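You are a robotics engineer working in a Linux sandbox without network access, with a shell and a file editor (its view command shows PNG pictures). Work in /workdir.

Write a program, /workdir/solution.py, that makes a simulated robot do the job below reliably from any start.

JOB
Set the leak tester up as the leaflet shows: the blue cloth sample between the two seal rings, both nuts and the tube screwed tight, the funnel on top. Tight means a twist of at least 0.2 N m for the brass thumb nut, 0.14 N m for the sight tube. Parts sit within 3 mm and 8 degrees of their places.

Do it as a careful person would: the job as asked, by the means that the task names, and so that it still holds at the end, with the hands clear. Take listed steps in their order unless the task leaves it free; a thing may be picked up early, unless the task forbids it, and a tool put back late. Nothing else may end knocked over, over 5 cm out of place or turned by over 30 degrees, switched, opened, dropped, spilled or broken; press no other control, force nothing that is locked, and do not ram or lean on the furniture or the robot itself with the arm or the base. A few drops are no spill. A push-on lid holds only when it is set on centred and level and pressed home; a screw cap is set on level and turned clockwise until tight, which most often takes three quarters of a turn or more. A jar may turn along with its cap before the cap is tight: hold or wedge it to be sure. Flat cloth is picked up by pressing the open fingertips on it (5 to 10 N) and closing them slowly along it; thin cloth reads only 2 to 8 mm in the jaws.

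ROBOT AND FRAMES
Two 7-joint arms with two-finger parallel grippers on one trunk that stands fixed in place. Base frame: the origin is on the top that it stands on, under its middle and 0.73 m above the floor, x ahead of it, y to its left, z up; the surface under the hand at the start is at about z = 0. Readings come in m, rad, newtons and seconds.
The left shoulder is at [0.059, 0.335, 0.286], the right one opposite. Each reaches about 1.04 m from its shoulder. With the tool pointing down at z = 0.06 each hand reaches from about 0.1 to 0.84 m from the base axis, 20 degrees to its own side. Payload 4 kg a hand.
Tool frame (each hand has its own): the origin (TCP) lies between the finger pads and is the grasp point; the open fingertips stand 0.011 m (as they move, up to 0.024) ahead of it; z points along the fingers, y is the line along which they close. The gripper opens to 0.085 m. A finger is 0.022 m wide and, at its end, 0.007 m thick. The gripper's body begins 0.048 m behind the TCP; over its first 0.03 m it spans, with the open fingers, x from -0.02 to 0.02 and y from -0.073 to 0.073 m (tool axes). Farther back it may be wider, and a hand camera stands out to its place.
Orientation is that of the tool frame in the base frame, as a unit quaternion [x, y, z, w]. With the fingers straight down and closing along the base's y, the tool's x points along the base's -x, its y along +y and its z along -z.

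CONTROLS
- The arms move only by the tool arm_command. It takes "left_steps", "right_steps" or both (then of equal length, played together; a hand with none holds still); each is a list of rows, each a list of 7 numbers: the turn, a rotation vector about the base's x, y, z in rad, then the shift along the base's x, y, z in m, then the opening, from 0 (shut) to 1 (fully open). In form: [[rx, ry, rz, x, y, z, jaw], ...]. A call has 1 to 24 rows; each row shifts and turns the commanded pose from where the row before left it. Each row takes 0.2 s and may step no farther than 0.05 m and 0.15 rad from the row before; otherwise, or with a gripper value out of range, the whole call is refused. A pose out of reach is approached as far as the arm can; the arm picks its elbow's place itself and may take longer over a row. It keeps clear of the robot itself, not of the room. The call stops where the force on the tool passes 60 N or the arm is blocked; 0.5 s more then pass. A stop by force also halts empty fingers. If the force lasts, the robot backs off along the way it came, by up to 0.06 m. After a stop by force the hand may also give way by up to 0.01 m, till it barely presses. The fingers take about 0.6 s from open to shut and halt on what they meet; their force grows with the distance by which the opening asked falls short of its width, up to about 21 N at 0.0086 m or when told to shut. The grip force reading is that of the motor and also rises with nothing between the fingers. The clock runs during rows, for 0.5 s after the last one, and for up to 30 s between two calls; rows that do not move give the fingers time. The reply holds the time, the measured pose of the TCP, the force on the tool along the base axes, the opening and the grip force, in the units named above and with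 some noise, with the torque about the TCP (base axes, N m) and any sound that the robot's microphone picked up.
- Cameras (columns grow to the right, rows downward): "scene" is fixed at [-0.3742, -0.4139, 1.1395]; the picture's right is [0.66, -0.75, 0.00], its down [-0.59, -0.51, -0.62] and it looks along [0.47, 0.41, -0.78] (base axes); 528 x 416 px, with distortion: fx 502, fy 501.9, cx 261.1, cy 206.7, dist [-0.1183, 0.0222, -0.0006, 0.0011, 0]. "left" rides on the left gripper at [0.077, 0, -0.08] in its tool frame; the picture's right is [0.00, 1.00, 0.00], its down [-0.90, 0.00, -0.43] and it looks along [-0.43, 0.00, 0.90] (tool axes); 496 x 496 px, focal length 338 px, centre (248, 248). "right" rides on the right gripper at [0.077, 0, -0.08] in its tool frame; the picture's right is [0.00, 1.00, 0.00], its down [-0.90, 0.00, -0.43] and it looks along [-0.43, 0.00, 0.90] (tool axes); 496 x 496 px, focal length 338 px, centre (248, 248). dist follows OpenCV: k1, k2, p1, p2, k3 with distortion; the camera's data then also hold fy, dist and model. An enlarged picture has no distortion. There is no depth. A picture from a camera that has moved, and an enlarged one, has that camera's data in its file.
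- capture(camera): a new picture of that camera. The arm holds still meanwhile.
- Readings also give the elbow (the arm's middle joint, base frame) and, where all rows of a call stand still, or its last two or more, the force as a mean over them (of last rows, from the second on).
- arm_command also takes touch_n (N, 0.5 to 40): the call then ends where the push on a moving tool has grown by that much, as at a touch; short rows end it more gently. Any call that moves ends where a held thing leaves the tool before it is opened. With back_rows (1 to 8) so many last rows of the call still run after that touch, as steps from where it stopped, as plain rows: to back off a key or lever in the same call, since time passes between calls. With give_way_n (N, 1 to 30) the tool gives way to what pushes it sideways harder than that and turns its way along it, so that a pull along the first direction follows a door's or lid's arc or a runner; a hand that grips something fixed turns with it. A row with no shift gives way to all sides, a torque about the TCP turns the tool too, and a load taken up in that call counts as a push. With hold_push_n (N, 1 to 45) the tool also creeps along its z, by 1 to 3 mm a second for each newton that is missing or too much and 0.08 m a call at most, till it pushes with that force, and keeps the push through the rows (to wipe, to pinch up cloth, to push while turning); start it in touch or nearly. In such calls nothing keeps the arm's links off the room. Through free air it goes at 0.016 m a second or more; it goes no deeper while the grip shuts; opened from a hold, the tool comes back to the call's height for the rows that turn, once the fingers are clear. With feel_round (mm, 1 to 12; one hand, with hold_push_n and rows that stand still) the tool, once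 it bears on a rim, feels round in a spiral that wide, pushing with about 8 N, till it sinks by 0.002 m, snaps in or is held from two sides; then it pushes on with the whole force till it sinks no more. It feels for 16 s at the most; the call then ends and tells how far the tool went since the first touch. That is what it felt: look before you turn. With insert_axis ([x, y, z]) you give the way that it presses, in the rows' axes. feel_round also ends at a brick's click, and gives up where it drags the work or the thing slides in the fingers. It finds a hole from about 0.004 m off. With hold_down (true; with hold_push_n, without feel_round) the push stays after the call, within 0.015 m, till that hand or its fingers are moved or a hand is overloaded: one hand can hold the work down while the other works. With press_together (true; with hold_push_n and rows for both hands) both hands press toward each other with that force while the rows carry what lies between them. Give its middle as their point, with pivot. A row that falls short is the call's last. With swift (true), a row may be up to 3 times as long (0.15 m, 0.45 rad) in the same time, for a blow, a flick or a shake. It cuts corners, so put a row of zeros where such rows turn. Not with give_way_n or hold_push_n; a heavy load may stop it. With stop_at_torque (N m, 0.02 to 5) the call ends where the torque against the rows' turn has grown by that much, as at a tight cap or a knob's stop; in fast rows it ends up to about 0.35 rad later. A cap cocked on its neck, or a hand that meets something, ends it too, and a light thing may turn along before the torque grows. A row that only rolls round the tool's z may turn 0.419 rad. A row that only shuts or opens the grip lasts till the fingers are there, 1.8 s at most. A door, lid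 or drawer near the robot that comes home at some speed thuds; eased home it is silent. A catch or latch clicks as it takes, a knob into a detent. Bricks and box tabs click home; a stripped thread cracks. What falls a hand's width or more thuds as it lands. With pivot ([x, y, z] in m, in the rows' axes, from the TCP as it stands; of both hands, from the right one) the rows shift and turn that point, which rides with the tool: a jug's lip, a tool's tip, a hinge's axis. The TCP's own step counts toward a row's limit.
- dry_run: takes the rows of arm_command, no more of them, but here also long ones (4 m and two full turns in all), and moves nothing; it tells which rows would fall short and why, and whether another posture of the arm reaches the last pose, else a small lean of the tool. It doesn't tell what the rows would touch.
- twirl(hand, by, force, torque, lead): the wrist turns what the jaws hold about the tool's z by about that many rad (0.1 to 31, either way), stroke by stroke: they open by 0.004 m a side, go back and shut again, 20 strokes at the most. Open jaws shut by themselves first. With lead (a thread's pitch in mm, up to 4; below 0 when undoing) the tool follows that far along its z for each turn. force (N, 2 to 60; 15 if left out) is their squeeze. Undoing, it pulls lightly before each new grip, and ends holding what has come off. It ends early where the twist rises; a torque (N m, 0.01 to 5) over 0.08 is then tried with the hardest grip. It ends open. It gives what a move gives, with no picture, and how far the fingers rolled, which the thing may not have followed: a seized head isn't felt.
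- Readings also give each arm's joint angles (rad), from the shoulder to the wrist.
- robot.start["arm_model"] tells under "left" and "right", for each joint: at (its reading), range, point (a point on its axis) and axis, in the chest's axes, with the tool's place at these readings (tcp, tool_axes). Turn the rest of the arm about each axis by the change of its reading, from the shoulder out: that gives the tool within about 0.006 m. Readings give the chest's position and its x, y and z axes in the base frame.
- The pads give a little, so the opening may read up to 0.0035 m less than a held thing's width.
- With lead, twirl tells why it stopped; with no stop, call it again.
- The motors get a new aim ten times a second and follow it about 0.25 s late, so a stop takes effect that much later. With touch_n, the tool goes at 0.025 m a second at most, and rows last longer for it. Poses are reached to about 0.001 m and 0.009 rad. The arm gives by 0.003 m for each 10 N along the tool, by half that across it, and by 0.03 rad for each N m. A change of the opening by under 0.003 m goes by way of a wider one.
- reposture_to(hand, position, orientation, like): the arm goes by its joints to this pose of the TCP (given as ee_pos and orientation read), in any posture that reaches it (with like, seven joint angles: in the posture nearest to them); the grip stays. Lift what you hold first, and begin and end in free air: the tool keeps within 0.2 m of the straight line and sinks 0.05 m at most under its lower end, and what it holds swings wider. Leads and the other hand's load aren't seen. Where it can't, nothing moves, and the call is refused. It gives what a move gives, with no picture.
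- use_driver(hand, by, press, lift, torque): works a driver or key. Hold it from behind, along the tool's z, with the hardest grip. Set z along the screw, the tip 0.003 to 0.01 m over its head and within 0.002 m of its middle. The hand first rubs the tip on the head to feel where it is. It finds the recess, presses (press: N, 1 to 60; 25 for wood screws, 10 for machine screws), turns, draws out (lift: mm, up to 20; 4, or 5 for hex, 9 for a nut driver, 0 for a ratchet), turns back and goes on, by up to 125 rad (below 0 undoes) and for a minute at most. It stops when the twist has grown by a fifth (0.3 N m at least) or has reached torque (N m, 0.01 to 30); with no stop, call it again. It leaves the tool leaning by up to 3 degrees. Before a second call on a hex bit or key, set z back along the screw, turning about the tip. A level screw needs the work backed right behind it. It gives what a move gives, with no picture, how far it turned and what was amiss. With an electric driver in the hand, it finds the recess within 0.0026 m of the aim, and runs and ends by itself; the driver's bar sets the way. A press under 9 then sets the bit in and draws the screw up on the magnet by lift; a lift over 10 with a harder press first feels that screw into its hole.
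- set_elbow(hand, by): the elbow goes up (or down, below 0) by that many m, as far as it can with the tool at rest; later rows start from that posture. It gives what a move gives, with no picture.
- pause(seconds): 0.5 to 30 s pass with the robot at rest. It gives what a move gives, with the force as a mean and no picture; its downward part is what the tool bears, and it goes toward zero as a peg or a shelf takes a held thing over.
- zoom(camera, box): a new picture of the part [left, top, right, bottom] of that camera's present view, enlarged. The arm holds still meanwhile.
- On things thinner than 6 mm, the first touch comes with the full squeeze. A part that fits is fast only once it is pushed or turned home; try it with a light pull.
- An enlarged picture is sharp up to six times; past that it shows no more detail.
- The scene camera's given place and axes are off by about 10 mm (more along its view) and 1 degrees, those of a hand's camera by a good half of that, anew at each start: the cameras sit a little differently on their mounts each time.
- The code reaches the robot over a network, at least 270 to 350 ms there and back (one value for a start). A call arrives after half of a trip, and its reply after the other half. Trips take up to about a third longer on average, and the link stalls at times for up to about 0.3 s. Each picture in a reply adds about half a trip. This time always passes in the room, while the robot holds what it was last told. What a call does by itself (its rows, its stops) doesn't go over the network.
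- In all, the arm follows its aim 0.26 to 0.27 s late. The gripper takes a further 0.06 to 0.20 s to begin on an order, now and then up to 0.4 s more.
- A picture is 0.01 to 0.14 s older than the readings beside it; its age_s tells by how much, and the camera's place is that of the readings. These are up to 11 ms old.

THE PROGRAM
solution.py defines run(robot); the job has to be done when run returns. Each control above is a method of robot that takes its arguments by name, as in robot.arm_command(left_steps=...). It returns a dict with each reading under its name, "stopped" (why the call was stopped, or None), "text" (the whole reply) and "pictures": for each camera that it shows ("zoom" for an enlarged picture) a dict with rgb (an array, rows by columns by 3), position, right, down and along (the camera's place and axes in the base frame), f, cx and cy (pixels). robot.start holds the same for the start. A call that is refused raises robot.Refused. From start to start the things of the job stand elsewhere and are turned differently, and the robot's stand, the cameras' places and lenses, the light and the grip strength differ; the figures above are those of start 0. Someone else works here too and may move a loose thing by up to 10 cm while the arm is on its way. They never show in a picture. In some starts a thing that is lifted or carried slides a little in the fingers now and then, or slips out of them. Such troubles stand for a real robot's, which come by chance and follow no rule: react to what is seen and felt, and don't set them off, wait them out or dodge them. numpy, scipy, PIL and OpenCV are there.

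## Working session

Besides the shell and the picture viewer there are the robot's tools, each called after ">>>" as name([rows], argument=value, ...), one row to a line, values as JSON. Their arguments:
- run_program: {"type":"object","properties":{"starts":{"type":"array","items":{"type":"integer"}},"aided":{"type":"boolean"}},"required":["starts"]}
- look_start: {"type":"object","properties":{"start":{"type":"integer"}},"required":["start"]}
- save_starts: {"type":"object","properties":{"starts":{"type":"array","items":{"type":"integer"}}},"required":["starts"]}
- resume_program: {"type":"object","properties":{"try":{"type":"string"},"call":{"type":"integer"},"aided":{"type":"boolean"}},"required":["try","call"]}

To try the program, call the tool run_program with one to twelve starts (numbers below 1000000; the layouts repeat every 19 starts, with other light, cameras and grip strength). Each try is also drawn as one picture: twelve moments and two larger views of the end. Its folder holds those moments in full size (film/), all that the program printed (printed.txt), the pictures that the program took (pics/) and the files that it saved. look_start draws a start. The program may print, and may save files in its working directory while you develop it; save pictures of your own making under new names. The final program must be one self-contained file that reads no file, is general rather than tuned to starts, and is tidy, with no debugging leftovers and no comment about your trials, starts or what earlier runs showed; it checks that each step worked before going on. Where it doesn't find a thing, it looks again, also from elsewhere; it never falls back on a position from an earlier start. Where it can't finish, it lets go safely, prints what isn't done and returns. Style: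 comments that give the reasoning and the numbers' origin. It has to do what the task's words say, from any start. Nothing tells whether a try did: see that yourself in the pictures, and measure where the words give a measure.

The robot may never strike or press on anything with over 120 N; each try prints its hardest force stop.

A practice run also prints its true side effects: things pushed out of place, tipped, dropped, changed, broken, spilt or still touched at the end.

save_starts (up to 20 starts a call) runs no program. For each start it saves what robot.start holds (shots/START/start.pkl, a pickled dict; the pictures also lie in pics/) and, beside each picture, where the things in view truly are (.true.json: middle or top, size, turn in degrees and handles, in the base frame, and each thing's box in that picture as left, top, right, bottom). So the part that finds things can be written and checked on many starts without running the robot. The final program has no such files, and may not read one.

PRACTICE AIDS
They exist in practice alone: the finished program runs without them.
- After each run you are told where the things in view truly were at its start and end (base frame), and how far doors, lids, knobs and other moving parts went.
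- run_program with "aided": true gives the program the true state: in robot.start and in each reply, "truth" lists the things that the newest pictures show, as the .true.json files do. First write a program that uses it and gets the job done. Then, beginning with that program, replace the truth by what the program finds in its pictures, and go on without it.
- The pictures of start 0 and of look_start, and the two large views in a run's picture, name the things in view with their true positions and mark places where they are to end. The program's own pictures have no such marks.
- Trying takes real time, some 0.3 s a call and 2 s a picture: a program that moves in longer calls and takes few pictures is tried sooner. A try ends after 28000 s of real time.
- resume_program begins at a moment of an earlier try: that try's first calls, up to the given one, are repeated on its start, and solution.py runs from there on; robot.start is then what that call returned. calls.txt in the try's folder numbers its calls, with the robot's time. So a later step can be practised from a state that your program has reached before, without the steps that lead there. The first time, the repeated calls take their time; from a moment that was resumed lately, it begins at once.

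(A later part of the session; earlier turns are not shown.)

```bash
cd /workdir && cat dev/m_s2.py && diff -r old/src_022 src
```

```text
NOTES=[]
class Enough(Exception): pass
def run(robot):
    robot=spy(robot)
    np.set_printoptions(suppress=True,linewidth=200,legacy='1.25')
    job=Job(robot)
    seed=int(abs(robot.start['pictures']['left']['rgb'].astype(int).sum()))%100000
    rng=np.random.default_rng(seed+SALT)
    key=np.array([a.pose.p[2] for a in job.arms])
    quota,last=MODES[min(MODES,key=lambda k:length(key-k))]
    quota=dict(quota)
    play,fit,attempt=Arm.play,Job.fit,Job.attempt
    S=dict(d=None,step=None,report=None)
    def slipping(arm,rows,**k):
        if job.in_hand and arm.jaw==0 and S['d'] is not None and not k:
            pose=arm.pose;seat=job.seat(S['step']).p
            for n,r in enumerate(rows):
                pose=pose.moved(np.array(r[3:6]),r[:3])
                if length(((pose*job.in_hand).p-seat)[:2])<S['d']:
                    d,S['d']=S['d'],None;w=(width(job.part.name)+.012)/FULL_GAP
                    rows=rows[:n]+[r[:6]+[w] for r in rows[n:n+2]]+[[0.]*6+[w]]*3+[[0.]*6+[0.]]*3
                    cut=max(0,n-16)
                    if cut: play(arm,rows[:cut])
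                    arm.jaw=1.0;play(arm,rows[cut:]);arm.jaw=0.0
                    quota[STEPS.index(S['step'])]-=1
                    dev('\nSLIP',job.part.name,'d %.0f'%(d*1e3),(job.bench.one('base').pose.local(job.carried().p)*1e3).round())
                    S['report']=job.part.name,len(TRUTHS),[t.middle for t in job.bench.all(job.part.name) if t is not job.part]
                    raise Trouble('SLIP')
        play(arm,rows,**k)
    def fitting(job,planner,step):
        i=STEPS.index(step);S['step']=step
        S['d']=(rng.uniform(.018,.055) if i in(4,5,6) else rng.uniform(.005,.07)) if quota.get(i,0)>0 else None
        try: fit(job,planner,step)
        finally: S['d']=None
    def report():
        if S['report']:
            name,k,known=S['report'];base=job.bench.one('base').pose
            c=[t for _,ts in TRUTHS[k:] for t in ts if NAMES.get(t['name'],t['name'])==name and all(length(o-t['centre'])>.004 for o in known)]
            o='%s@%s'%(name,c and ((base.local(c[0]['centre'])*1e3).round().astype(int).tolist(),c[0].get('tilt')))
            dev('TRUE',o);NOTES.append(o);S['report']=None
    seek=Job.seek
    def seeking(job,step):
        if not S['report']: S['report']=step.name,len(TRUTHS),[t.middle for t in job.bench.all(step.name)]
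        try: seek(job,step)
        finally: report()
    def hooked(job,step,afresh):
        if STEPS.index(step)>last or robot.clock>LIMIT: raise Enough
        attempt(job,step,afresh)
    Arm.play,Job.attempt,Job.fit,Job.seek=slipping,hooked,fitting,seeking
    if quota.get(10): del STEPS[8:10];quota[8]=quota.pop(10);quota[9]=quota.pop(11)
    elif quota.get(8):
        def stop(job,step): raise Enough
        Job.screw_on=stop
    try: job.run()
    except Enough: NOTES.append('enough')
    except BaseException: NOTES.append(traceback.format_exc()[-400:]); print(traceback.format_exc())
    print('\n'+' '*2400+'fitted',len(job.fitted),'tight',len(job.tight),'; '.join(NOTES))
    dump()
SALT=0;LIMIT=3300
RINGS={4:3,5:2,6:3},6
MODES={(0.368,0.383):RINGS,(0.351,0.283):RINGS,(0.321,0.293):RINGS,(0.3,0.301):({7:2,8:5},8),(0.383,0.275):({10:3,11:3},11),(0.366,0.369):({0:2,1:2,2:2,3:2},3)}
diff -r old/src_022/a_geom.py src/a_geom.py
1a2
> import copy
diff -r old/src_022/c_vision.py src/c_vision.py
57a58,65
>     def unexplained(self, bodies, covers):
>         """The same picture without the edges that lie within three pixels of the bodies' own, or on the covers."""
>         mask, other = self.uncovered(covers), copy.copy(self)
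>         columns, rows = outline(self, bodies, Pose(), spacing=2)[1].round().astype(int).T
>         mask[rows, columns] = 0
>         other.field = self.field * cv2.erode(mask, np.ones((7, 7)))[..., None]
>         return other
> 
diff -r old/src_022/d_find.py src/d_find.py
202,203c202,203
< def coloured(thing, shown):
<     """Whether the pictures that show the thing have its colour there."""
---
> def coloured(thing, shown, shade=0.0):
>     """Whether the pictures that show the thing have its colour there, or one that is darker by up to shade."""
205c205,206
<     return sum((abs(tint - LOOKS[thing.name].tint) < TINT_RANGE).all() for tint in tints) >= max(len(shown) / 2, 1)
---
>     usual, leeway = LOOKS[thing.name].tint - X * shade / 2, TINT_RANGE + X * shade / 2
>     return sum((abs(tint - usual) < leeway).all() for tint in tints) >= max(len(shown) / 2, 1)
290a292,293
>     # In falling it may have knocked a thin part aside, and be in that one's place now.
>     firm = [t for t in bench.things if t.name == name or t.shape.high[2] > 5 * MM]
298c301,302
<             if thing.overlap(bench.things) < 0.2 and coloured(thing, showing(bench, thing, views)):
---
>             shade = 0.5 * length(thing.pose.axis[:2])       # the light comes from above
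>             if thing.overlap(firm) < 0.2 and coloured(thing, showing(bench, thing, views), shade):
301a306,327
> 
> 
> def stranded(bench, name, views):
>     """Seeks a part that lies, leans or stands on the base's margin; returns (likeness, thing).
> 
>     There the plates shade it and their edges outdo its own, so the tester is blanked out of the pictures.
>     """
>     base, body, tester = bench.one('base').pose, [(SHAPES[name], Pose())], [(t.shape, t.pose) for t in bench.tester()]
>     views = [view.unexplained(tester, [(s, pose) for s, pose in tester if pose.p[2] > 0.05]) for view in views]
>     rests = [level(0, 0, 0, yaw) * resting(name, tilt, TOPS['base'][0] * MM) for tilt in np.radians((0, 45, 60, 75, 90))
>              for yaw in np.arange(0, 2 * math.pi, 0.2 / max(math.sin(tilt), 0.01))]
>     squares = [*itertools.product((-75, -25, 25, 75), (-42, 42)), (-85, 0), (85, 0)]    # each 50 mm wide
>     tried = ranked(search(views, body, [base * level(x * MM, y * MM) * rest], 0.025, 1.5 * MM)
>                    for x, y in squares for rest in rests)
>     free = (thing for _, pose in tried if (thing := Thing(name, pose)).overlap(bench.things) < MAY_OVERLAP)
>     found = [(0.0, None)]
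>     for thing in itertools.islice(free, 12):
>         thing.pose, match = locate(bench, thing, views, 3 * MM)
>         if thing.overlap(bench.things) < MAY_OVERLAP:
>             found.append((match / LOOKS[name].match, thing))
>     bench.dev = ranked(found)  # DEV
>     return ranked(found)[0]
diff -r old/src_022/e_arm.py src/e_arm.py
72a73,77
>     def failed_at(self, pose):
>         """How often something has gone wrong at or over a pose like this one."""
>         return sum(length((bad.p - pose.p)[:2]) < 0.04 and length(turn_of(bad.R @ pose.R.T)) < 0.4
>                    for bad in self.failures)
> 
74,76c79,80
<         """Counts against poses like those at which something went wrong, so that the next try differs."""
<         return sum(0.8 for bad in self.failures
<                    if length((bad.p - pose.p)[:2]) < 0.02 and length(turn_of(bad.R @ pose.R.T)) < 0.4)
---
>         """Makes the next try differ: a little after one failure, and at any cost after three."""
>         return 0.8 * self.failed_at(pose) ** 3
diff -r old/src_022/f_plan.py src/f_plan.py
209c209,212
<         in which pose, and the shift that draws it farthest from the other things."""
---
>         in which pose, and the shift that draws it farthest from the other things.
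> 
>         Where something overhangs the part, the hand leans away from that or touches nearer the free side.
>         """
216,219c219,225
<         top = Pose((*self.thing.middle[:2], skin[:, 2].max() + fingertip(0)), DOWN)
<         tools = [top.moved(0, Z * i * math.pi / 12) for i in range(24)]
<         options = [(effort(arm, tool) + effort(arm, tool.moved(shift)), (arm, tool, shift))
<                    for arm in self.arms for tool in tools]
---
>         rim, options = max(skin, key=shift.dot) - self.thing.middle, []
>         for aside, lean, i in itertools.product((0 * rim, shift / 10, rim / 2, rim), (0, 0.3, 0.6), range(24)):
>             R = turn(np.cross(Z, unit(shift)) * lean) @ tool_axes(i * math.pi / 12)
>             tool = Pose(self.thing.middle + aside - R[:, 2] * fingertip(0), R)
>             tool = tool.moved(Z * (skin[:, 2].max() - tool(hand_shape(0).corners)[:, 2].min()))
>             options += [(effort(arm, tool) + effort(arm, tool.moved(shift)) + 200 * length(aside[:2]),
>                          (arm, tool, shift)) for arm in self.arms]
diff -r old/src_022/g_job.py src/g_job.py
32c32
< COVERS = {'pinned plate': STEPS[0], 'socket plate': STEPS[6]}
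---
> COVERS = {STEPS[upper]: STEPS[lower] for upper, lower in ((3, 0), (5, 4), (6, 5), (7, 6))}
50a51
>         self.drawn = []             # the places on the base from which a part has been drawn out
225a227,230
>     def by_ease(self, point):
>         """The arms, the handier one first: an arm moves most freely about 0.38 from its shoulder."""
>         return sorted(self.arms, key=lambda arm: abs(length((point - arm.shoulder)[:2]) - 0.38) + 0.1 * arm.parked)
> 
228,230d232
<         def unease(arm):    # an arm moves most freely about 0.38 from its shoulder
<             return abs(length((suspect.middle - arm.shoulder)[:2]) - 0.38) + 0.1 * arm.parked
< 
232c234
<         for arm in sorted(self.arms, key=unease):
---
>         for arm in self.by_ease(suspect.middle):
261a264,265
>             if offset == 0 and width(step.name) < 0.05 and self.clear_base(step):
>                 return
264a269,293
>     def clear_base(self, step):
>         """Looks closely for a small part on the base, and draws it out to where it is easier to see and to grip.
> 
>         Returns whether it is there and has to be taken as it lies.
>         """
>         TAG[0] = 'stranded %d' % self.robot.clock  # DEV
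>         middle, views = self.bench.one('base').pose(Z * 0.03), []
>         for arm in self.by_ease(middle):
>             for twist in (-2.0, -1.0, 0.0, 1.0, 2.0) if len(views) < 3 else ():
>                 self.use(arm)
>                 views += self.look_at(middle, 0.3, twist, 0.0, 0.11)
>         self.check_tester(views)
>         BENCHES.append((TAG[0], step.name, [(t.name, t.pose.p, t.pose.R, t.fitted) for t in self.bench.things]))  # DEV
>         match, thing = stranded(self.bench, step.name, views)
>         dev('STRANDED %.2f' % match, thing and ((self.bench.one('base').pose.local(thing.middle) * 1e3).round(), thing.pose.axis.round(2)))  # DEV
>         # Shadows and lettering give up to 0.3. What two pulls have not moved is taken to be one of these.
>         if match < 0.4 or sum(length(thing.middle - place) < 5 * MM for place in self.drawn) > 1:
>             return False
>         self.part = thing
>         self.drawn.append(thing.middle)
>         self.bench.things.append(thing)
>         if self.drag(Planner(self.bench, self.arms, thing, self.seat(step))):
>             raise Trouble(f'the {step.name} had fallen onto the base')
>         return True
> 
426c455
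<         """Draws a part that is hemmed in toward free room."""
---
>         """Draws a part that is hemmed in toward free room; returns whether a hand could get at it."""
433c462,464
<             arm.straight(tool.moved(Z * -self.part.shape.size), touch_n=4)
---
>             arm.straight(tool.moved(way_out(tool) * -self.part.shape.size), touch_n=4)
>             arm.failures.append(tool)       # so that a second try differs
>             dev('DRAG', arm.side, 'tilt %.1f' % tilt_of(tool), 'touch %.1f' % ((arm.pose.p - tool.p)[2] * 1e3), (shift * 1e3).round())  # DEV
435c466
<                 arm.straight(arm.pose.moved(shift), step=0.004, hold_push_n=6)
---
>                 arm.straight(arm.pose.moved(shift), step=0.004, hold_push_n=6, insert_axis=[0, 0, -1])
437a469
>         return bool(way)
442,443c474,475
<         The cup and the upper ring are held by a few millimetres only, and a part that fell may have knocked
<         them out. So they are checked before their plate covers them, and if need be fitted anew.
---
>         Cup, rings and hoop are held by a few millimetres only, and a part that fell may have knocked them
>         out. So they are checked before they are covered, and if need be fitted anew.
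445c477
<         covered = self.fitted.get(COVERS.get(step.name))
---
>         covered = self.fitted.get(COVERS.get(step))
459c491
<         """Stands the plate down again, so that what it is to cover can be fitted anew; returns that part."""
---
>         """Stands the part down again, so that the one it is to cover can be fitted anew; returns that one."""
461c493
<         return self.fitted.pop(COVERS[step.name])
---
>         return self.fitted.pop(COVERS[step])
472,473c504,508
<         # A plate or the funnel hides its seat from right above.
<         seen = width(step.name) > 0.05 and self.look_under(planner, step, lambda: tool_for(high))
---
>         seen = False
>         if width(step.name) > 0.05:     # a plate or the funnel hides its seat from right above
>             seen = self.look_under(planner, step, lambda: tool_for(high))
>         elif step in COVERS and arm.failures:
>             self.look_under(planner, step, lambda: tool_for(high))
495c530
<             if step.name in COVERS and 0 < short < 4.5 * MM:    # a ring that rides on a pin stands 3.5 mm proud
---
>             if 'plate' in step.name and 0 < short < 4.5 * MM:   # a ring that rides on a pin stands 3.5 mm proud
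614,616c649,651
<             if not self.plan:
<                 self.drag(Planner(self.bench, self.arms, self.part, self.seat(step)))
<                 raise Trouble(f'no hand can take the {step.name} where it lies')
---
>             if not self.plan or self.plan.arm.failed_at(self.plan.pose * self.plan.grip) > 2:
>                 if self.drag(Planner(self.bench, self.arms, self.part, self.seat(step))) or not self.plan:
>                     raise Trouble(f'no hand can take the {step.name} where it lies')
653c688
<         for _ in range(20):     # a part that falls badly takes three handlings, and each may fail
---
>         for _ in range(30):     # a part that falls badly takes three handlings, and each may fail several times
675a711,712
>             for arm in self.arms:
>                 arm.failures.clear()
```

```bash
cd /workdir && sed -n 1,400p src/g_job.py
```

```text
# ---------------------------------------------------------------- the job

class Step(typing.NamedTuple):
    """A step of the leaflet; lengths in mm. The heights, above the table, add up from the parts' sizes;
    a thread's start and pitch are as the hand feels them."""
    name: str
    x: float            # along the base
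    seat: float         # the part's underside when it is home
    entry: float        # the top of what guides it there
    guide: str
    start: float = 0    # for a screwed part: its underside where the thread takes
    pitch: float = 0
    twist: float = 0    # N m: 0.05 over what the job asks for, and less than the 0.3 that a 21 N grip holds


STEPS = [
    Step('drip cup', 0, 15, 21, 'base'),
    Step('spacer post', -STUD, 15, 98, 'base'),
    Step('spacer post', STUD, 15, 98, 'base'),
    Step('pinned plate', 0, 55, 98, 'base'),
    Step('seal ring', 0, 64, 77.5, 'pinned plate'),
    Step('sample hoop', 0, 69, 77.5, 'pinned plate'),
    Step('seal ring', 0, 74, 77.5, 'pinned plate'),
    Step('socket plate', 0, 79, 98, 'base'),
    Step('thumb nut', -STUD, 88, 98, 'base', 93.6, 1, 0.25),
    Step('thumb nut', STUD, 88, 98, 'base', 93.6, 1, 0.25),
    Step('sight tube', 0, 88, 100, 'socket plate', 93.6, 2, 0.19),
    Step('funnel', 0, 212, 228, 'sight tube'),
]
COVERS = {STEPS[upper]: STEPS[lower] for upper, lower in ((3, 0), (5, 4), (6, 5), (7, 6))}
WANTED = collections.Counter(['leaflet', 'base', 'parts board', *(step.name for step in STEPS)])
# Where the hands look for things: arm, azimuth from its shoulder (outward positive), the wrist's radius, lean.
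LOOKOUTS = [(1, -0.8, 0.26, 0.25), (1, -0.1, 0.26, 0.25), (0, -0.7, 0.26, 0.25), (0, 0.0, 0.26, 0.25),
            (0, 0.7, 0.26, 0.25), (0, 1.2, 0.27, 0.0), (0, 0.3, 0.42, 0.25), (0, -0.3, 0.42, 0.25),
            (0, -1.2, 0.27, 0.0), (1, -1.2, 0.27, 0.0), (1, -0.5, 0.42, 0.25), (1, 0.5, 0.27, 0.1)]


class Job:
    def __init__(self, robot):
        self.robot = robot
        self.arms = [Arm(robot, 'left'), Arm(robot, 'right')]
        self.bench = Bench([(0, 0), *(arm.shoulder for arm in self.arms)])
        self.arm = self.arms[0]     # the one at work
        self.part = None            # the thing it works on
        self.plan = None            # how
        self.in_hand = None         # that thing's pose in the tool's frame, while it is held
        self.fitted = {}            # step: its part on the tester
        self.tight = set()          # the steps whose part has been screwed tight
        self.drawn = []             # the places on the base from which a part has been drawn out

    # -- getting about

    def held(self):
        return [self.part] if self.in_hand else []

    def clearance(self, poses):
        space, gap = Space(self.bench, *self.held()), max(self.arm.gap, self.arm.jaw * FULL_GAP)
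        return (space.clearance(pose, gap, self.in_hand and (self.part.shape, self.in_hand)) for pose in poses)

    def travel(self, goal):
        """Takes the lowest route that is clear, so that a part that slips out has not far to fall."""
        arm, asked = self.arm, 0
        if arm.wound_up(0.9) and arm.pose.p[2] > 0.28 and not self.in_hand:
            if next(self.clearance([arm.pose.moved(Z * -0.05)])) > 0.05:     # the tool may sink that far meanwhile
                arm.unwind()
        ends = list(zip((arm.pose, goal), self.clearance((arm.pose, goal))))
        heights = min(arm.pose.p[2], goal.p[2]) + np.arange(12) * 0.03
        for height, pull_in in itertools.product(heights, (0, 0.08, -0.06)):
            route = arm.route(arm.pose, goal, height, pull_in)
            # 18 mm covers the corners that the arm cuts; near its ends a route can't be clearer than they are.
            margins = [min(0.018, *(clear - 3 * MM + 0.1 * length((pose.p - end.p)[:2]) for end, clear in ends))
                       for pose in route]
            if asked < 6 and all(clear > margin for clear, margin in zip(self.clearance(route), margins)):
                asked += 1
                if arm.can_follow(route):
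                    self.follow(route)
                    if length(arm.pose.p - goal.p) >= 0.01: dev('SHORT', ((arm.pose.p - goal.p) * 1e3).round(), arm.text[:150])  # DEV
                    return not arm.stopped and length(arm.pose.p - goal.p) < 0.01
        return False

    def uncharted(self, pose):
        """Whether the hand may meet a wall there: it is off the ground where the things stood, and farther
        from the shoulder than with the arm folded."""
        return any(length((corner - self.arm.shoulder)[:2]) > 0.385 and self.bench.inside(corner) < -0.12
                   for corner in pose(HAND_BODY.corners))

    def follow(self, route):
        """Follows a route; where it leads into the uncharted, slowly and by touch."""
        arm, wary = self.arm, self.uncharted(route[-1])
        safe = list(itertools.takewhile(lambda pose: not (wary and self.uncharted(pose)), route))
        arm.follow(safe or route[:1])
        if wary and not arm.stopped:
            dev('WARY', len(route) - len(safe))  # DEV
            arm.follow([arm.pose, *route[len(safe):]], touch_n=10)
            if arm.stopped and self.uncharted(arm.pose):
                print(f'The {arm.side} hand has touched something at {arm.pose.p.round(2)}.')
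                middle = self.bench.one('base') or self.bench.one('column')
                into = unit((arm.pose.p - middle.pose.p) * (1, 1, 0))
                self.bench.felt.append((max(arm.pose(HAND_BODY.corners), key=into.dot), into))
                arm.straight(arm.pose.moved(into * -0.03))

    def travel_near(self, poses, margin=0.02):
        """Goes to the first of these poses that is possible."""
        return any(self.arm.strain(pose) < math.inf and next(self.clearance([pose])) > margin and self.travel(pose)
                   for pose in poses)

    def go(self, goal):
        if not self.travel(goal):
            self.arm.failures.append(goal)
            raise Trouble(f'the {self.arm.side} hand finds no way to {goal.p.round(2)}')

    def above(self, pose, least=RISE):
        """The nearest pose over this one at which the hand and its load are well clear of everything."""
        poses = [pose.moved(way_out(pose) * (least + more)) for more in np.arange(0, 0.1, 0.015)]
        clear = (p for p, room in zip(poses, self.clearance(poses)) if room > 0.01 and self.arm.strain(p) < math.inf)
        return next(clear, poses[0])

    def rise(self, least=RISE):
        self.arm.straight(self.above(self.arm.pose, least), step=0.012)

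    def sticks(self, force):
        """Lifts the part a little; returns whether it resists that with that force."""
        self.arm.straight(self.arm.pose.moved(way_out(self.arm.pose) * 0.012), touch_n=force)
        return bool(self.arm.stopped)

    def park(self, arm):
        """Moves the arm to its own side, as far round as the wall allows."""
        if not arm.parked:
            self.arm = arm
            azimuths = np.arange(1.0, -0.5, -0.2) * arm.outward
            self.travel_near([arm.posed(azimuth, 0.28, 0.3, arm.outward) for azimuth in azimuths], 0.03)
            arm.parked = True

    def use(self, arm):
        self.park(self.arms[arm is self.arms[0]])
        self.arm, arm.parked = arm, False

    # -- looking for things

    def look_at(self, point, distance, twist, aside=0.0, half_width=None):
        """A picture of the point from high up (the tube may stand anywhere), near that twist if the arm can."""
        options = []
        for more, lean in itertools.product(np.arange(-3, 4) * 0.4, (0.0, 0.25, -0.25, 0.5)):
            tool = Pose(R=tool_axes(bearing(point - self.arm.shoulder) - twist - more, lean))
            tool = tool.moved(point - (tool * CAMERA)((aside, -0.1 * distance, distance)))
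            options.append((abs(more) + abs(lean) + self.arm.strain(tool), tool))
        if self.travel_near([tool for _, tool in sorted(options, key=lambda option: option[0]) if tool.p[2] > 0.19]):
            return [self.arm.look(point if half_width else None, half_width)]
        return []

    def look_round(self, lookouts, offset=0.0):
        views = []
        for index, azimuth, radius, lean in lookouts:
            self.use(self.arms[index])
            azimuth = (azimuth - offset) * self.arm.outward
            pointing = heading(azimuth) * math.sin(lean) - Z * math.cos(lean)
            if self.travel_near([self.arm.posed(azimuth, radius, 0.31, 0.0, pointing)]):
                views.append(self.arm.look())
        return views

    def chart(self, views):
        return Chart(views, [(t.shape, t.pose) for t in self.bench.things if t.name in ('leaflet', 'column')])

    def recognise(self, views, names=tuple(LOOKS)):
        """Looks in the pictures for what is missing of these; returns whether all is there now."""
        chart = self.chart(views)
        for name in names:
            if len(self.bench.all(name)) < WANTED[name]:
                find(self.bench, chart, name, WANTED[name] - len(self.bench.all(name)))
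                dev('find', name, [(t.middle.round(3), round(t.pose.axis[2], 2), round(t.dev[0], 2)) for t in self.bench.all(name) if not t.fitted])  # DEV
        return all(len(self.bench.all(name)) == WANTED[name] for name in names)

    def survey(self):
        """Finds the leaflet first, since it tells where the wall is, then the base, then all the rest."""
        TAG[0] = 'start'  # DEV
        views = [arm.view(self.robot.start['pictures'][arm.side]) for arm in self.arms]
        TAG[0] = 'survey'  # DEV
        for self.arm in self.arms:
            if not self.recognise(views, ['leaflet']):
                for azimuth in (bearing(self.arm.wrist(self.arm.pose)), -0.7 * self.arm.outward):
                    if self.travel_near([self.arm.posed(azimuth, 0.27, 0.33)]):
                        views.append(self.arm.look())
        views += self.look_round(LOOKOUTS[:5])
        if not self.recognise(views, ['leaflet', 'base']):
            views += self.look_round(LOOKOUTS, 0.3)
            self.recognise(views, ['leaflet', 'base'])
        if not self.bench.one('base'):
            raise Trouble('the base is nowhere to be seen')
        TAG[0] = 'calib'  # DEV
        for arm in self.arms:
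            self.calibrate(arm, [view for view in views if view.mount is arm.mount])
        for leaflet in self.bench.all('leaflet'):
            likeness(self.bench, leaflet, views)
        TAG[0] = 'survey2'  # DEV
        self.recognise(views + self.look_round(LOOKOUTS[:4:-1]))
        self.bench.stake_out()

    def calibrate(self, arm, views):
        """The cameras sit some 5 mm off their given places. The base, seen from all round, tells how."""
        self.use(arm)
        for more in (0.0, 0.4):
            for twist, distance, aside in ((-1.6, 0.3, 0.06), (-0.5, 0.36, -0.09), (0.5, 0.3, 0.08), (1.6, 0.3, -0.05)):
                views += self.look_at(self.bench.one('base').pose(Z * 0.03), distance, twist + more, aside, 0.125)
            fit = calibrate(self.bench, views)
            dev('calib', arm.side, len(views), (arm.mount * 1e3).round(1), round(fit, 2))  # DEV
            if fit > 0.7:
                return
            arm.mount[:] = 0
        raise Trouble(f'the {arm.side} camera does not show the base as it should')

    def close_views(self, point):
        return [view for twist in (-0.9, 0.9) for view in self.look_at(point * (1, 1, 0) + Z * 0.02, 0.36, twist)]

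    def review(self, views):
        """Follows up the loose things that these pictures should show and don't: they have been moved."""
        for thing in self.bench.others(*self.bench.tester(), *self.held()):
            known = thing.pose
            if thing.name in LOOKS and showing(self.bench, thing, views) and likeness(self.bench, thing, views) < 0.6:
                dev('doubt', thing.name)  # DEV
                self.bench.things.remove(thing)
                if not self.recognise(views, [thing.name]):
                    self.bench.things.append(thing)     # till it is seen elsewhere, keep clear of its place
            thing.pose = known

    def by_ease(self, point):
        """The arms, the handier one first: an arm moves most freely about 0.38 from its shoulder."""
        return sorted(self.arms, key=lambda arm: abs(length((point - arm.shoulder)[:2]) - 0.38) + 0.1 * arm.parked)

    def examine(self, suspect):
        """Looks at a suspect from three sides; returns (likeness, thing) for what is there."""
        views, enlarged = [], []
        for arm in self.by_ease(suspect.middle):
            for twist in (-1.2, 0.0, 1.2) if len(views) < 2 else ():
                self.use(arm)
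                for view in self.look_at(suspect.middle, 0.3, twist):
                    views.append(view)
                    enlarged.append(arm.look(suspect.middle, suspect.shape.size / 2 + 0.03))
        return identify(self.bench, suspect, views, enlarged) if views else (0.0, suspect)

    def seek(self, step):
        """Looks for the step's part: where it was last, then all round, then all round from other places.

        The fewer places are left, the less likeness is enough.
        """
        TAG[0] = 'seek'  # DEV
        views = self.close_views(self.part.middle) if self.part else []
        set_down, self.part, found = self.part and self.part.fitted, None, []
        for offset, enough in ((None, 0.7), (0.0, 0.65), (0.3, 0.55))[not views:]:
            if offset is not None:
                views += self.look_round(LOOKOUTS, offset)
                self.review(views)
            if set_down and self.in_place(step, views):
                return
            likeliest = suspects(self.bench, self.chart(views), step.name, self.first_rest(step))
            for suspect in likeliest[:2 if offset is None else 4]:
                if all(match < 0.85 and length((suspect.middle - thing.middle)[:2]) > 0.01 for match, thing in found):
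                    found.append(self.examine(suspect))
                    dev('examined', suspect.middle.round(3), found[-1][1].middle.round(3), found[-1][1].pose.axis.round(2), round(found[-1][0], 2))  # DEV
            if found and ranked(found)[0][0] > enough:
                self.bench.things.append(ranked(found)[0][1])
                return
            if offset == 0 and width(step.name) < 0.05 and self.clear_base(step):
                return
        if all(thing.fitted for thing in self.bench.all(step.name)):
            raise Lost(f'the {step.name} is nowhere to be seen')

    def clear_base(self, step):
        """Looks closely for a small part on the base, and draws it out to where it is easier to see and to grip.

        Returns whether it is there and has to be taken as it lies.
        """
        TAG[0] = 'stranded %d' % self.robot.clock  # DEV
        middle, views = self.bench.one('base').pose(Z * 0.03), []
        for arm in self.by_ease(middle):
            for twist in (-2.0, -1.0, 0.0, 1.0, 2.0) if len(views) < 3 else ():
                self.use(arm)
                views += self.look_at(middle, 0.3, twist, 0.0, 0.11)
        self.check_tester(views)
        BENCHES.append((TAG[0], step.name, [(t.name, t.pose.p, t.pose.R, t.fitted) for t in self.bench.things]))  # DEV
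        match, thing = stranded(self.bench, step.name, views)
        dev('STRANDED %.2f' % match, thing and ((self.bench.one('base').pose.local(thing.middle) * 1e3).round(), thing.pose.axis.round(2)))  # DEV
        # Shadows and lettering give up to 0.3. What two pulls have not moved is taken to be one of these.
        if match < 0.4 or sum(length(thing.middle - place) < 5 * MM for place in self.drawn) > 1:
            return False
        self.part = thing
        self.drawn.append(thing.middle)
        self.bench.things.append(thing)
        if self.drag(Planner(self.bench, self.arms, thing, self.seat(step))):
            raise Trouble(f'the {step.name} had fallen onto the base')
        return True

    def in_place(self, step, views):
        """Whether a part that was felt to reach its seat is seen there after all."""
        thing = Thing(step.name, self.seat(step))
        thing.fitted, expected = True, thing.pose
        if likeness(self.bench, thing, views) < 0.8 or not near(thing.pose, expected):
            return False
        self.bench.things.append(thing)
        self.fitted[step] = thing
        return True

    # -- handling

    def beside(self, hover):
        """Poses near this one that give a second angle of view."""
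        shifts = [hover.R @ shift * (1, 1, 0) + Z * 0.02 for shift in (Y * 0.07, Y * -0.07, X * 0.06, X * -0.06)]
        shifts[:2] = sorted(shifts[:2], key=lambda shift: length(hover.p + shift - self.arm.pose.p))
        return [hover.moved(shift) for shift in (*shifts, Z * 0.08)]

    def reach(self, grip, play):
        """Measures the part from close by and brings the open fingers round it."""
        arm, thing = self.arm, self.part
        arm.jaw = min(1.0, (width(thing.name) + play) / FULL_GAP)
        out, half_width = way_out(thing.pose * grip), thing.shape.size / 2 + 0.012
        hover = self.above(thing.pose * grip)
        views = [arm.look(thing.middle, half_width)] if self.travel_near(self.beside(hover), 0.015) else []
        self.go(hover)
        views.append(arm.look(thing.middle, half_width))
        pose, match = locate(self.bench, thing, views, 0.012)
        dev('found', ((pose.p - thing.pose.p) * 1e3).round(1), 'z %.1f' % (pose.p[2] * 1e3), pose.axis.round(2), round(match, 2))  # DEV
        if match < 0.3:     # no more than bare table and other things' edges give
            raise Trouble(f'the {thing.name} is not where it was')
        thing.pose = pose
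        grasp = pose * grip
        arm.settle(grasp.moved(out * (hover.p - grasp.p)[2] / out[2]), 1.5 * MM, 5 * MM)
        arm.straight(grasp.moved(out * 2 * MM), touch_n=5)
        if length(arm.pose.p - grasp.p) > (4 if arm.stopped else 6) * MM:
            arm.failures.append(grasp)
            raise Trouble(f'the fingers were held up on their way to the {thing.name}')
        arm.settle(grasp, 0.4 * MM, 0.5 * MM)

    def pick(self):
        """Grips the part and lifts it; returns whether it has come free."""
        arm, thing, planned = self.arm, self.part, self.plan.grip.inverse()
        self.reach(self.plan.grip, self.plan.play)
        seen = arm.pose.inverse() * thing.pose
        arm.open_to(0)
        dev('gap %.1f' % (arm.gap * 1e3), ((seen.p - planned.p) * 1e3).round(1), arm.force)  # DEV
        if not -5 * MM < arm.gap - width(thing.name) < 2 * MM:      # the pads give by up to 3.5 mm
            raise Trouble(f'the fingers closed to {arm.gap / MM:.0f} mm and not on the {thing.name}')
        # Closing brings the part to the middle between the pads and squares it with them.
        self.in_hand = planned.moved((seen.p - planned.p) * (1, 0, 1))
        if self.sticks(12):     # far more than any part weighs
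            return False
        self.rise(RISE - 0.012)
        return True

    def look_at_part(self, pose):
        return self.arm.look(pose(self.part.shape.middle), self.part.shape.size / 2 + 0.008)

    def carried(self):
        return self.arm.pose * self.in_hand

    def check_hold(self, view):
        """Measures how the part sits in the fingers. It may have slid down or swung about the closing
        line, or have been pushed along the pads before they closed. Returns whether it was recognised."""
        body, start, (x, y, z) = [(self.part.shape, Pose())], self.carried(), self.arm.pose.R.T
        tips = Pose(self.arm.pose(Z * (fingertip(self.arm.gap) - 4 * MM)))

        def judged(pose):
            return search([view], body, [pose], 0, 1)[0], pose

        match, pose = judged(refine([view], body, start, freedoms([x * MM, y * 0.3 * MM, z * 0.3 * MM], [y * 0.01]))[0])
        guesses = [tips.moved(Z * -down, y * angle) * tips.inverse() * start
                   for down in np.arange(0, 0.016, 0.001) for angle in np.arange(-5, 6) * 0.06]
        guesses += [start.moved(np.cross(y, Z) * way) for way in np.arange(-0.5, 0.5, 0.01) * self.part.shape.size]
        free = freedoms([x * 2 * MM, y * 0.3 * MM, z * 2 * MM], [y * 0.05])
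        slid = judged(refine([view], body, search([view], body, guesses, 0, 1)[1], free)[0])
        dev('hold', (start.local(pose.p) * 1e3).round(1), round(match, 2))  # DEV
        if slid[0] > match + 0.07: dev('slid', (start.local(slid[1].p) * 1e3).round(1), turn_of(start.R.T @ slid[1].R)[1].round(2), round(slid[0], 2))  # DEV
        if slid[0] > match + 0.17:      # so many guesses gain about 0.1 by chance alone
            match, pose = slid
        self.in_hand = self.arm.pose.inverse() * pose
        return match > 0.3

    def check_tester(self, views, span=0.006):
        """Measures where the tester stands now; returns whether the pictures show it there."""
        base, parts = self.bench.one('base').pose, self.bench.tester()
        bodies = [(t.shape, base.inverse() * t.pose) for t in parts]
        others = self.bench.bodies(*parts, *self.held()) + [(t.shape, self.carried()) for t in self.held()]
        _, pose = search(views, bodies, [base * level(0, 0, 0, a * span) for a in (0, -5, 5)], span, span / 10, others)
        pose, fit = refine(views, bodies, pose, freedoms([X * 0.01, Y * 0.01], [Z * 0.02]), others)
        dev('tester', ((pose.p - base.p) * 1e3)[:2].round(1), '%.3f' % wrap(pose.yaw - base.yaw), round(fit, 2))  # DEV
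        if fit > 0.5:
            self.move_tester(pose)
        return fit > 0.5

    def move_tester(self, pose):
        change = pose * self.bench.one('base').pose.inverse()
        for part in self.bench.tester():
            part.pose = change * part.pose

    def find_tester(self):
        """Looks for the tester afresh, in case it has been moved."""
        TAG[0] = 'seek tester'  # DEV
        base = self.bench.one('base').pose
        views = self.close_views(base.p)
        rest = Bench([])
```

```bash
cd /workdir && sed -n 400,760p src/g_job.py
```

```text
        rest = Bench([])
        rest.things = self.bench.others(*self.bench.tester(), *self.held())
        find(rest, Chart(views, []), 'base', 1)
        for found in rest.all('base'):
            either_way = found.pose, found.pose * level(0, 0, 0, math.pi)
            self.move_tester(min(either_way, key=lambda pose: abs(wrap(pose.yaw - base.yaw))))
        self.check_tester(views)

    def seat(self, step):
        guide, base = self.bench.one(step.guide), self.bench.one('base').pose
        centre = guide.pose((0, 0, guide.shape.high[2]))
        return level(*centre[:2], step.seat * MM, base.yaw) * level(step.x * MM, 0)

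    def first_rest(self, step):
        """Where the step's part comes to rest when it is put on: on its seat, or on its thread."""
        return standing(self.seat(step), (step.start or step.seat) * MM)

    def press_down(self, floor, push=4):
        """Lets the hand creep down, which holds its line better than rows do, till the part is borne.

        Returns how far above that floor it then is. The creep is 1.6 mm a row.
        """
        arm = self.arm
        for _ in range(5):
            before = self.carried().p[2]
            rows = arm.still(int(np.clip(4 + (before - floor) / (1.6 * MM), 4, 24)))
            arm.play(rows, hold_push_n=push, insert_axis=[0, 0, -1])
            now = self.carried().p[2]
            if arm.stopped or arm.force[2] > push / 2 or before - now < 0.5 * MM or now < floor - 4 * MM:
                break
        dev('press %.1f' % (now * 1e3), arm.force)  # DEV
        return now - floor

    def let_go(self, play):
        self.part.pose, self.in_hand = self.carried(), None
        self.arm.open_to(width(self.part.name) + play)

    def stand_down(self, planner, rest):
        """Leaves the part on a free spot of the table."""
        arm, thing = self.arm, self.part
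        _, end = planner.spot_for(arm, self.in_hand.inverse(), rest)
        if not end:
            raise Trouble(f'there is no free spot for the {thing.name}')
        self.go(end.moved(Z * 0.04) * self.in_hand.inverse())
        self.check_hold(self.look_at_part(self.carried()))
        above = end.moved(Z * 8 * MM) * self.in_hand.inverse()
        arm.straight(above, touch_n=5)
        if not arm.stopped:
            arm.settle(above, 2 * MM, 3 * MM)
        self.press_down(end.p[2], 3)
        self.let_go(WIDE if thing.pose.axis[2] > 0.9 else NARROW)
        thing.pose = at_rest(self.bench, thing, thing.pose)
        self.rise()

    def drag(self, planner):
        """Draws a part that is hemmed in toward free room; returns whether a hand could get at it."""
        way = planner.drag()
        if way:
            arm, tool, shift = way
            self.use(arm)
            arm.jaw = 0.01
            self.go(self.above(tool, 0.03))
            arm.straight(tool.moved(way_out(tool) * -self.part.shape.size), touch_n=4)
            arm.failures.append(tool)       # so that a second try differs
            dev('DRAG', arm.side, 'tilt %.1f' % tilt_of(tool), 'touch %.1f' % ((arm.pose.p - tool.p)[2] * 1e3), (shift * 1e3).round())  # DEV
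            if arm.stopped:
                arm.straight(arm.pose.moved(shift), step=0.004, hold_push_n=6, insert_axis=[0, 0, -1])
                self.part.pose = self.part.pose.moved(shift)
            self.rise()
        return bool(way)

    def look_under(self, planner, step, hover):
        """Looks at the tester from beside the pose hover(), if need be from both sides; returns whether it is seen.

        Cup, rings and hoop are held by a few millimetres only, and a part that fell may have knocked them
        out. So they are checked before they are covered, and if need be fitted anew.
        """
        covered = self.fitted.get(COVERS.get(step))
        for skip in (0, 1, 1):      # the nearest side first, then always the other
            if not self.travel_near(self.beside(hover())[skip:], 0.015):
                return False
            view, self.part.pose = self.arm.look(self.seat(step).p, 0.11), self.carried()
            seen = self.check_tester([view])
            if not (seen or skip):
                self.find_tester()
            elif not covered or self.sits(covered, view):
                return seen
        self.part = self.uncover(planner, step)
        raise Trouble(f'the {covered.name} has left its place')

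    def uncover(self, planner, step):
        """Stands the part down again, so that the one it is to cover can be fitted anew; returns that one."""
        self.stand_down(planner, resting(step.name, 0))
        return self.fitted.pop(COVERS[step])

    def fit(self, planner, step):
        """Puts the part in the hand onto the tester."""
        arm, thing, end = self.arm, self.part, planner.seatings[self.arm][1]
        spin = self.seat(step).inverse() * end
        high, low = max(step.entry, 98) + 20, step.start or step.seat       # high: clear of the studs too

        def tool_for(z):
            return standing(self.seat(step) * spin, z * MM) * self.in_hand.inverse()

        seen = False
        if width(step.name) > 0.05:     # a plate or the funnel hides its seat from right above
            seen = self.look_under(planner, step, lambda: tool_for(high))
        elif step in COVERS and arm.failures:
            self.look_under(planner, step, lambda: tool_for(high))
        self.go(tool_for(high))
        view = arm.look(self.carried()(thing.shape.middle) if seen else self.seat(step).p + Z * 0.02, 0.09)
        if not self.check_hold(view) or length((self.in_hand.p - grip_on(step.name).inverse().p)[:2]) > 0.012:
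            raise Trouble(f'the {step.name} sits badly in the fingers')
        if not (seen or self.check_tester([view])):
            self.find_tester()
            self.go(tool_for(high))
        arm.settle(tool_for(high), 1.5 * MM, 5 * MM)
        arm.straight(tool_for(step.entry + 5), step=0.012)
        arm.settle(tool_for(step.entry + 5), 0.35 * MM, 1.5 * MM)       # the holes leave 0.4 to 1 mm of play
        short = self.press_down(low * MM)
        # A thread's first turn catches on the rim, and a twist lets it drop in. Else (0) the hand feels round.
        for twist in (-0.15, 0, 0.15) if step.twist else (0,):
            if short > 2 * MM:
                if twist:
                    arm.play([[0, 0, twist, 0, 0, 0, 0]] * 5 + arm.still(2), hold_push_n=4, insert_axis=[0, 0, -1])
                else:
                    arm.play(arm.still(2), hold_push_n=8, feel_round=3)
                short = self.press_down(low * MM)
        if abs(short) > 2 * MM:     # the height in the fingers is known to 1.5 mm
            arm.failures.append(arm.pose)
            if 'plate' in step.name and 0 < short < 4.5 * MM:   # a ring that rides on a pin stands 3.5 mm proud
                self.rise()
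                self.uncover(planner, step).fitted = False
                self.part = None
            raise Trouble(f'the {step.name} stops {short / MM:.0f} mm above its place')
        if step.twist:
            self.screw_on(step)
        else:
            self.let_go(NARROW)
            thing.pose, thing.fitted = self.seat(step) * spin, True
            self.rise(max(RISE, (high - step.seat) * MM))
            self.check_seat(step)

    def sits(self, thing, view):
        """Whether the picture shows a part on the tester as near its place as the job demands."""
        free = freedoms([X * 2 * MM, Y * 2 * MM], [X * 0.003, Y * 0.003, Z * 0.02])
        pose, fit = refine([view], [(thing.shape, Pose())], thing.pose, free, self.bench.bodies(thing), COARSE + FINE)
        dev('seated', ((pose.p - thing.pose.p) * 1e3)[:2].round(1), round(fit, 2))  # DEV
        if fit < 0.72 * LOOKS[thing.name].match or not near(pose, thing.pose):     # others' edges give about half
            return False
        thing.pose = pose
        return True

    def check_seat(self, step):
        """Looks at the part, now that the hand is off it."""
        if not self.sits(self.part, self.look_at_part(self.part.pose)):
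            raise Trouble(f'the {step.name} does not sit as it should')
        self.fitted[step] = self.part

    # -- threads

    def screw_on(self, step):
        """The part in the fingers stands where its thread takes; from now on it is part of the tester."""
        self.part.pose, self.part.fitted = self.first_rest(step), True
        self.fitted[step], self.in_hand = self.part, None
        self.twirl(step)

    def twirl(self, step):
        """Screws the part between the fingers down and lifts the hand off it.

        The socket plate rocks on the rings, so a nut stops as it meets the plate till the other nut is on.
        """
        arm, thing = self.arm, self.part
        alone = step.name == 'thumb nut' and sum(nut.fitted for nut in self.bench.all(step.name)) < 2
        lowest = step.seat - (0.2 if alone else 5)      # the rings give, and the fingers lose a little each stroke
        height, total = thing.pose.p[2] / MM, 0.0
        while (angle := (height - lowest) / step.pitch * 2 * math.pi) > 0.5 and step not in self.tight:
            # Stroke by stroke the fingers creep up the part, so they are set back after every two turns.
            crept = (arm.pose * grip_on(step.name).inverse()).p[2] - thing.pose.p[2]
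            if total and crept > MM:
                arm.straight(arm.pose.moved(Z * -crept), touch_n=5)
            reply = self.robot.twirl(hand=arm.side, by=min(angle, 13), force=60, torque=step.twist, lead=step.pitch)
            arm.read(reply)
            arm.jaw = min(1.0, arm.gap / FULL_GAP + 0.01)
            total += reply['fingers rolled']
            height -= max(reply['fingers rolled'], 0.3) / (2 * math.pi) * step.pitch
            thing.pose = standing(thing.pose, max(height, step.seat) * MM)      # it may not have followed the fingers
            dev('twirl %.1f/%.1f' % ((arm.pose * grip_on(step.name).inverse()).p[2] * 1e3, height), (arm.stopped or '')[:70], round(reply['fingers rolled'], 1), reply['strokes'])  # DEV
            slips_at = re.search(r'at about ([\d.]+) N m', arm.stopped or '')
            if 'rose to the torque' in (arm.stopped or '') or slips_at and float(slips_at[1]) > step.twist - 0.03:
                self.tight.add(step)
            elif arm.stopped:
                raise Trouble(f'turning the {step.name}: {arm.stopped}')
        if step in self.tight and height > step.seat + 2.5:
            self.undo(step)
            raise Trouble(f'the {step.name} binds before it is down')
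        if total > 1.5:     # more than the pads' give: it has turned, which changes the load on the other nut
            self.tight -= {other for other in STEPS if other.name == step.name and other != step}
        if not (alone or step in self.tight):
            raise Trouble(f'the {step.name} turns without getting tight')
        arm.open_to(width(step.name) + WIDE)
        self.rise()
        self.check_seat(step)

    def undo(self, step):
        """Takes a part that has gone on crooked off its thread again."""
        arm, thing = self.arm, self.part
        self.tight.discard(step)
        for _ in range(3):      # a call makes under three turns, and the thread has six
            arm.read(self.robot.twirl(hand=arm.side, by=-17, torque=2 * step.twist, lead=-step.pitch))
            arm.open_to(0)
            if not self.sticks(8):
                thing.fitted, self.in_hand = False, grip_on(step.name).inverse()
                del self.fitted[step]
                return
            arm.open_to(width(step.name) + NARROW)

    def tighten(self, step, afresh):
        """Takes hold of a part on its thread anew and screws it on."""
        if step not in self.fitted:     # it has had to come off again
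            return self.attempt(step, afresh)
        self.part = self.fitted[step]
        if afresh:
            self.find_tester()
        planner = Planner(self.bench, self.arms, self.part, self.part.pose)
        if not planner.takers:
            raise Trouble(f'no hand gets at the {step.name}')
        self.use(min(planner.takers, key=lambda arm: planner.takers[arm] + 0.3 * arm.parked))
        dev('\n%d' % self.robot.clock, 'tighten', self.arm.side)  # DEV
        TAG[0] = 'tighten'  # DEV
        self.part.pose = planner.seatings[self.arm][1]
        self.reach(grip_on(step.name), WIDE)
        self.twirl(step)

    # -- a step

    def attempt(self, step, afresh):
        """One handling of the step's part: takes it unless it is in the hand, then fits it or stands it down."""
        step = next(other for other in STEPS if other not in self.fitted)   # an earlier one may have come undone
        regrip = afresh and self.in_hand
        if not self.in_hand:
            if all(t.fitted for t in self.bench.all(step.name)) or self.part not in [None, *self.bench.things]:
                self.seek(step)
                if step in self.fitted:
                    return
            plans = [(*Planner(self.bench, self.arms, t, self.seat(step)).best(), t)
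                     for t in self.bench.all(step.name) if not t.fitted]
            # Of two alike, one that has fallen onto the tester is in the way of the other.
            _, self.plan, self.part = min(plans, key=lambda plan: (not self.bench.on_tester(plan[2]), plan[0]))
            if not self.plan or self.plan.arm.failed_at(self.plan.pose * self.plan.grip) > 2:
                if self.drag(Planner(self.bench, self.arms, self.part, self.seat(step))) or not self.plan:
                    raise Trouble(f'no hand can take the {step.name} where it lies')
            self.part.pose = self.plan.pose
            dev('\n%d' % self.robot.clock, step.name, self.plan.arm.side, 'relay' if self.plan.rest else '', 'cost %.1f lean %.1f' % (_, turn_of(self.plan.grip.R @ DOWN)[1]), 'narrow' * (self.plan.play < WIDE))  # DEV
            self.use(self.plan.arm)
            TAG[0] = 'pick ' + step.name  # DEV
            if not self.pick():
                if not (step.twist and near(self.part.pose, self.first_rest(step))):
                    self.in_hand = None
                    raise Trouble(f'the {step.name} is stuck')
                self.press_down(step.start * MM)    # it has fallen onto its thread, and that has caught it
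                return self.screw_on(step)
        TAG[0] = 'place ' + step.name  # DEV
        self.part.pose = self.carried()
        planner = Planner(self.bench, self.arms, self.part, self.seat(step))
        if self.plan.rest or regrip or self.arm not in planner.takers:
            self.stand_down(planner, self.plan.rest or resting(step.name, 0))
        else:
            self.fit(planner, step)

    def recover(self):
        """Gets the hand clear. A part that is neither in it nor on its thread may be anywhere now."""
        arm = self.arm
        if self.in_hand and arm.gap < EMPTY:
            self.part.pose, self.in_hand = self.carried(), None
        if not self.in_hand:
            arm.open_to(arm.gap + NARROW)
            if self.part in self.bench.things and self.part not in self.fitted.values():
                self.bench.things.remove(self.part)
        try:
            wound_up = arm.wound_up(1.5) and not self.in_hand      # it is unwound high up
            self.rise(max(0.03, (0.3 if wound_up else 0.17) - arm.pose.p[2]))
        except Trouble:
            self.recover()

    def persist(self, step, action, finished):
        """Repeats the action till the step is finished. After every second failure it is told to start afresh."""
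        failures, afresh = 0, False
        for _ in range(30):     # a part that falls badly takes three handlings, and each may fail several times
            try:
                if finished():
                    return
                action(step, afresh)
                afresh = False
            except (Trouble, self.robot.Refused) as trouble:
                print(f'{step.name}: {trouble}')
                NOTES.append(f'{self.robot.clock:.0f} {trouble}'.replace('the ', ''))  # DEV
                failures += 1
                afresh = failures % 2 == 0
                self.recover()
        if not finished():
            raise Lost(f'the {step.name} has failed {failures} times')

    def run_down(self, step):
        """Whether the step's part is screwed down as far as its seat."""
        return step in self.tight or step in self.fitted and self.fitted[step].pose.p[2] < (step.seat + 0.5) * MM

    def assemble(self):
        self.survey()
        for step in STEPS:
            self.part = None
            for arm in self.arms:
                arm.failures.clear()
            self.persist(step, self.attempt, lambda: step in self.fitted)
            if step.twist:
                self.persist(step, self.tighten, lambda: self.run_down(step))
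            # The nuts share the plate's load, so they are tightened by turns; three rounds leave nothing to gain.
            screwed = [other for other in STEPS if other.twist and other.name == step.name]
            if step in screwed[-1:]:
                for other in screwed * 3:
                    self.persist(other, self.tighten, lambda: other in self.tight)
                self.tight.update(screwed)
        TAG[0] = 'end'  # DEV
        if not self.check_tester(self.close_views(self.bench.one('base').pose.p)):
            raise Lost('the finished tester does not look as it should')

    def clear_away(self):
        """Puts down what the hand still holds and takes both hands away from the tester."""
        if self.in_hand:
            try:
                planner = Planner(self.bench, self.arms, self.part, self.part.pose)
                self.stand_down(planner, self.plan.rest or resting(self.part.name, 0))
            except Trouble:
                self.arm.straight(self.arm.pose.moved(Z * -self.arm.pose.p[2]), touch_n=3)
                self.let_go(WIDE)
                self.rise()
        for arm in self.arms:
            self.park(arm)

    def run(self):
        for stage in (self.assemble, self.clear_away):
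            try:
                stage()
            except (Lost, Trouble, self.robot.Refused) as error:
                print(f'Stopped: {error}')
        left = [f'fit the {step.name}' for step in STEPS if step not in self.fitted]
        left += [f'tighten the {step.name}' for step in STEPS if step.twist and step not in self.tight]
        print('Not done: ' + ', '.join(left) if left else 'The leak tester is set up.')


class Lost(Exception):
    """The job can't go on."""


def near(pose, place):
    """Within what the job allows: 3 mm and 8 degrees."""
    return length(pose.p - place.p) < 3 * MM and pose.axis @ place.axis > math.cos(math.radians(8))
```

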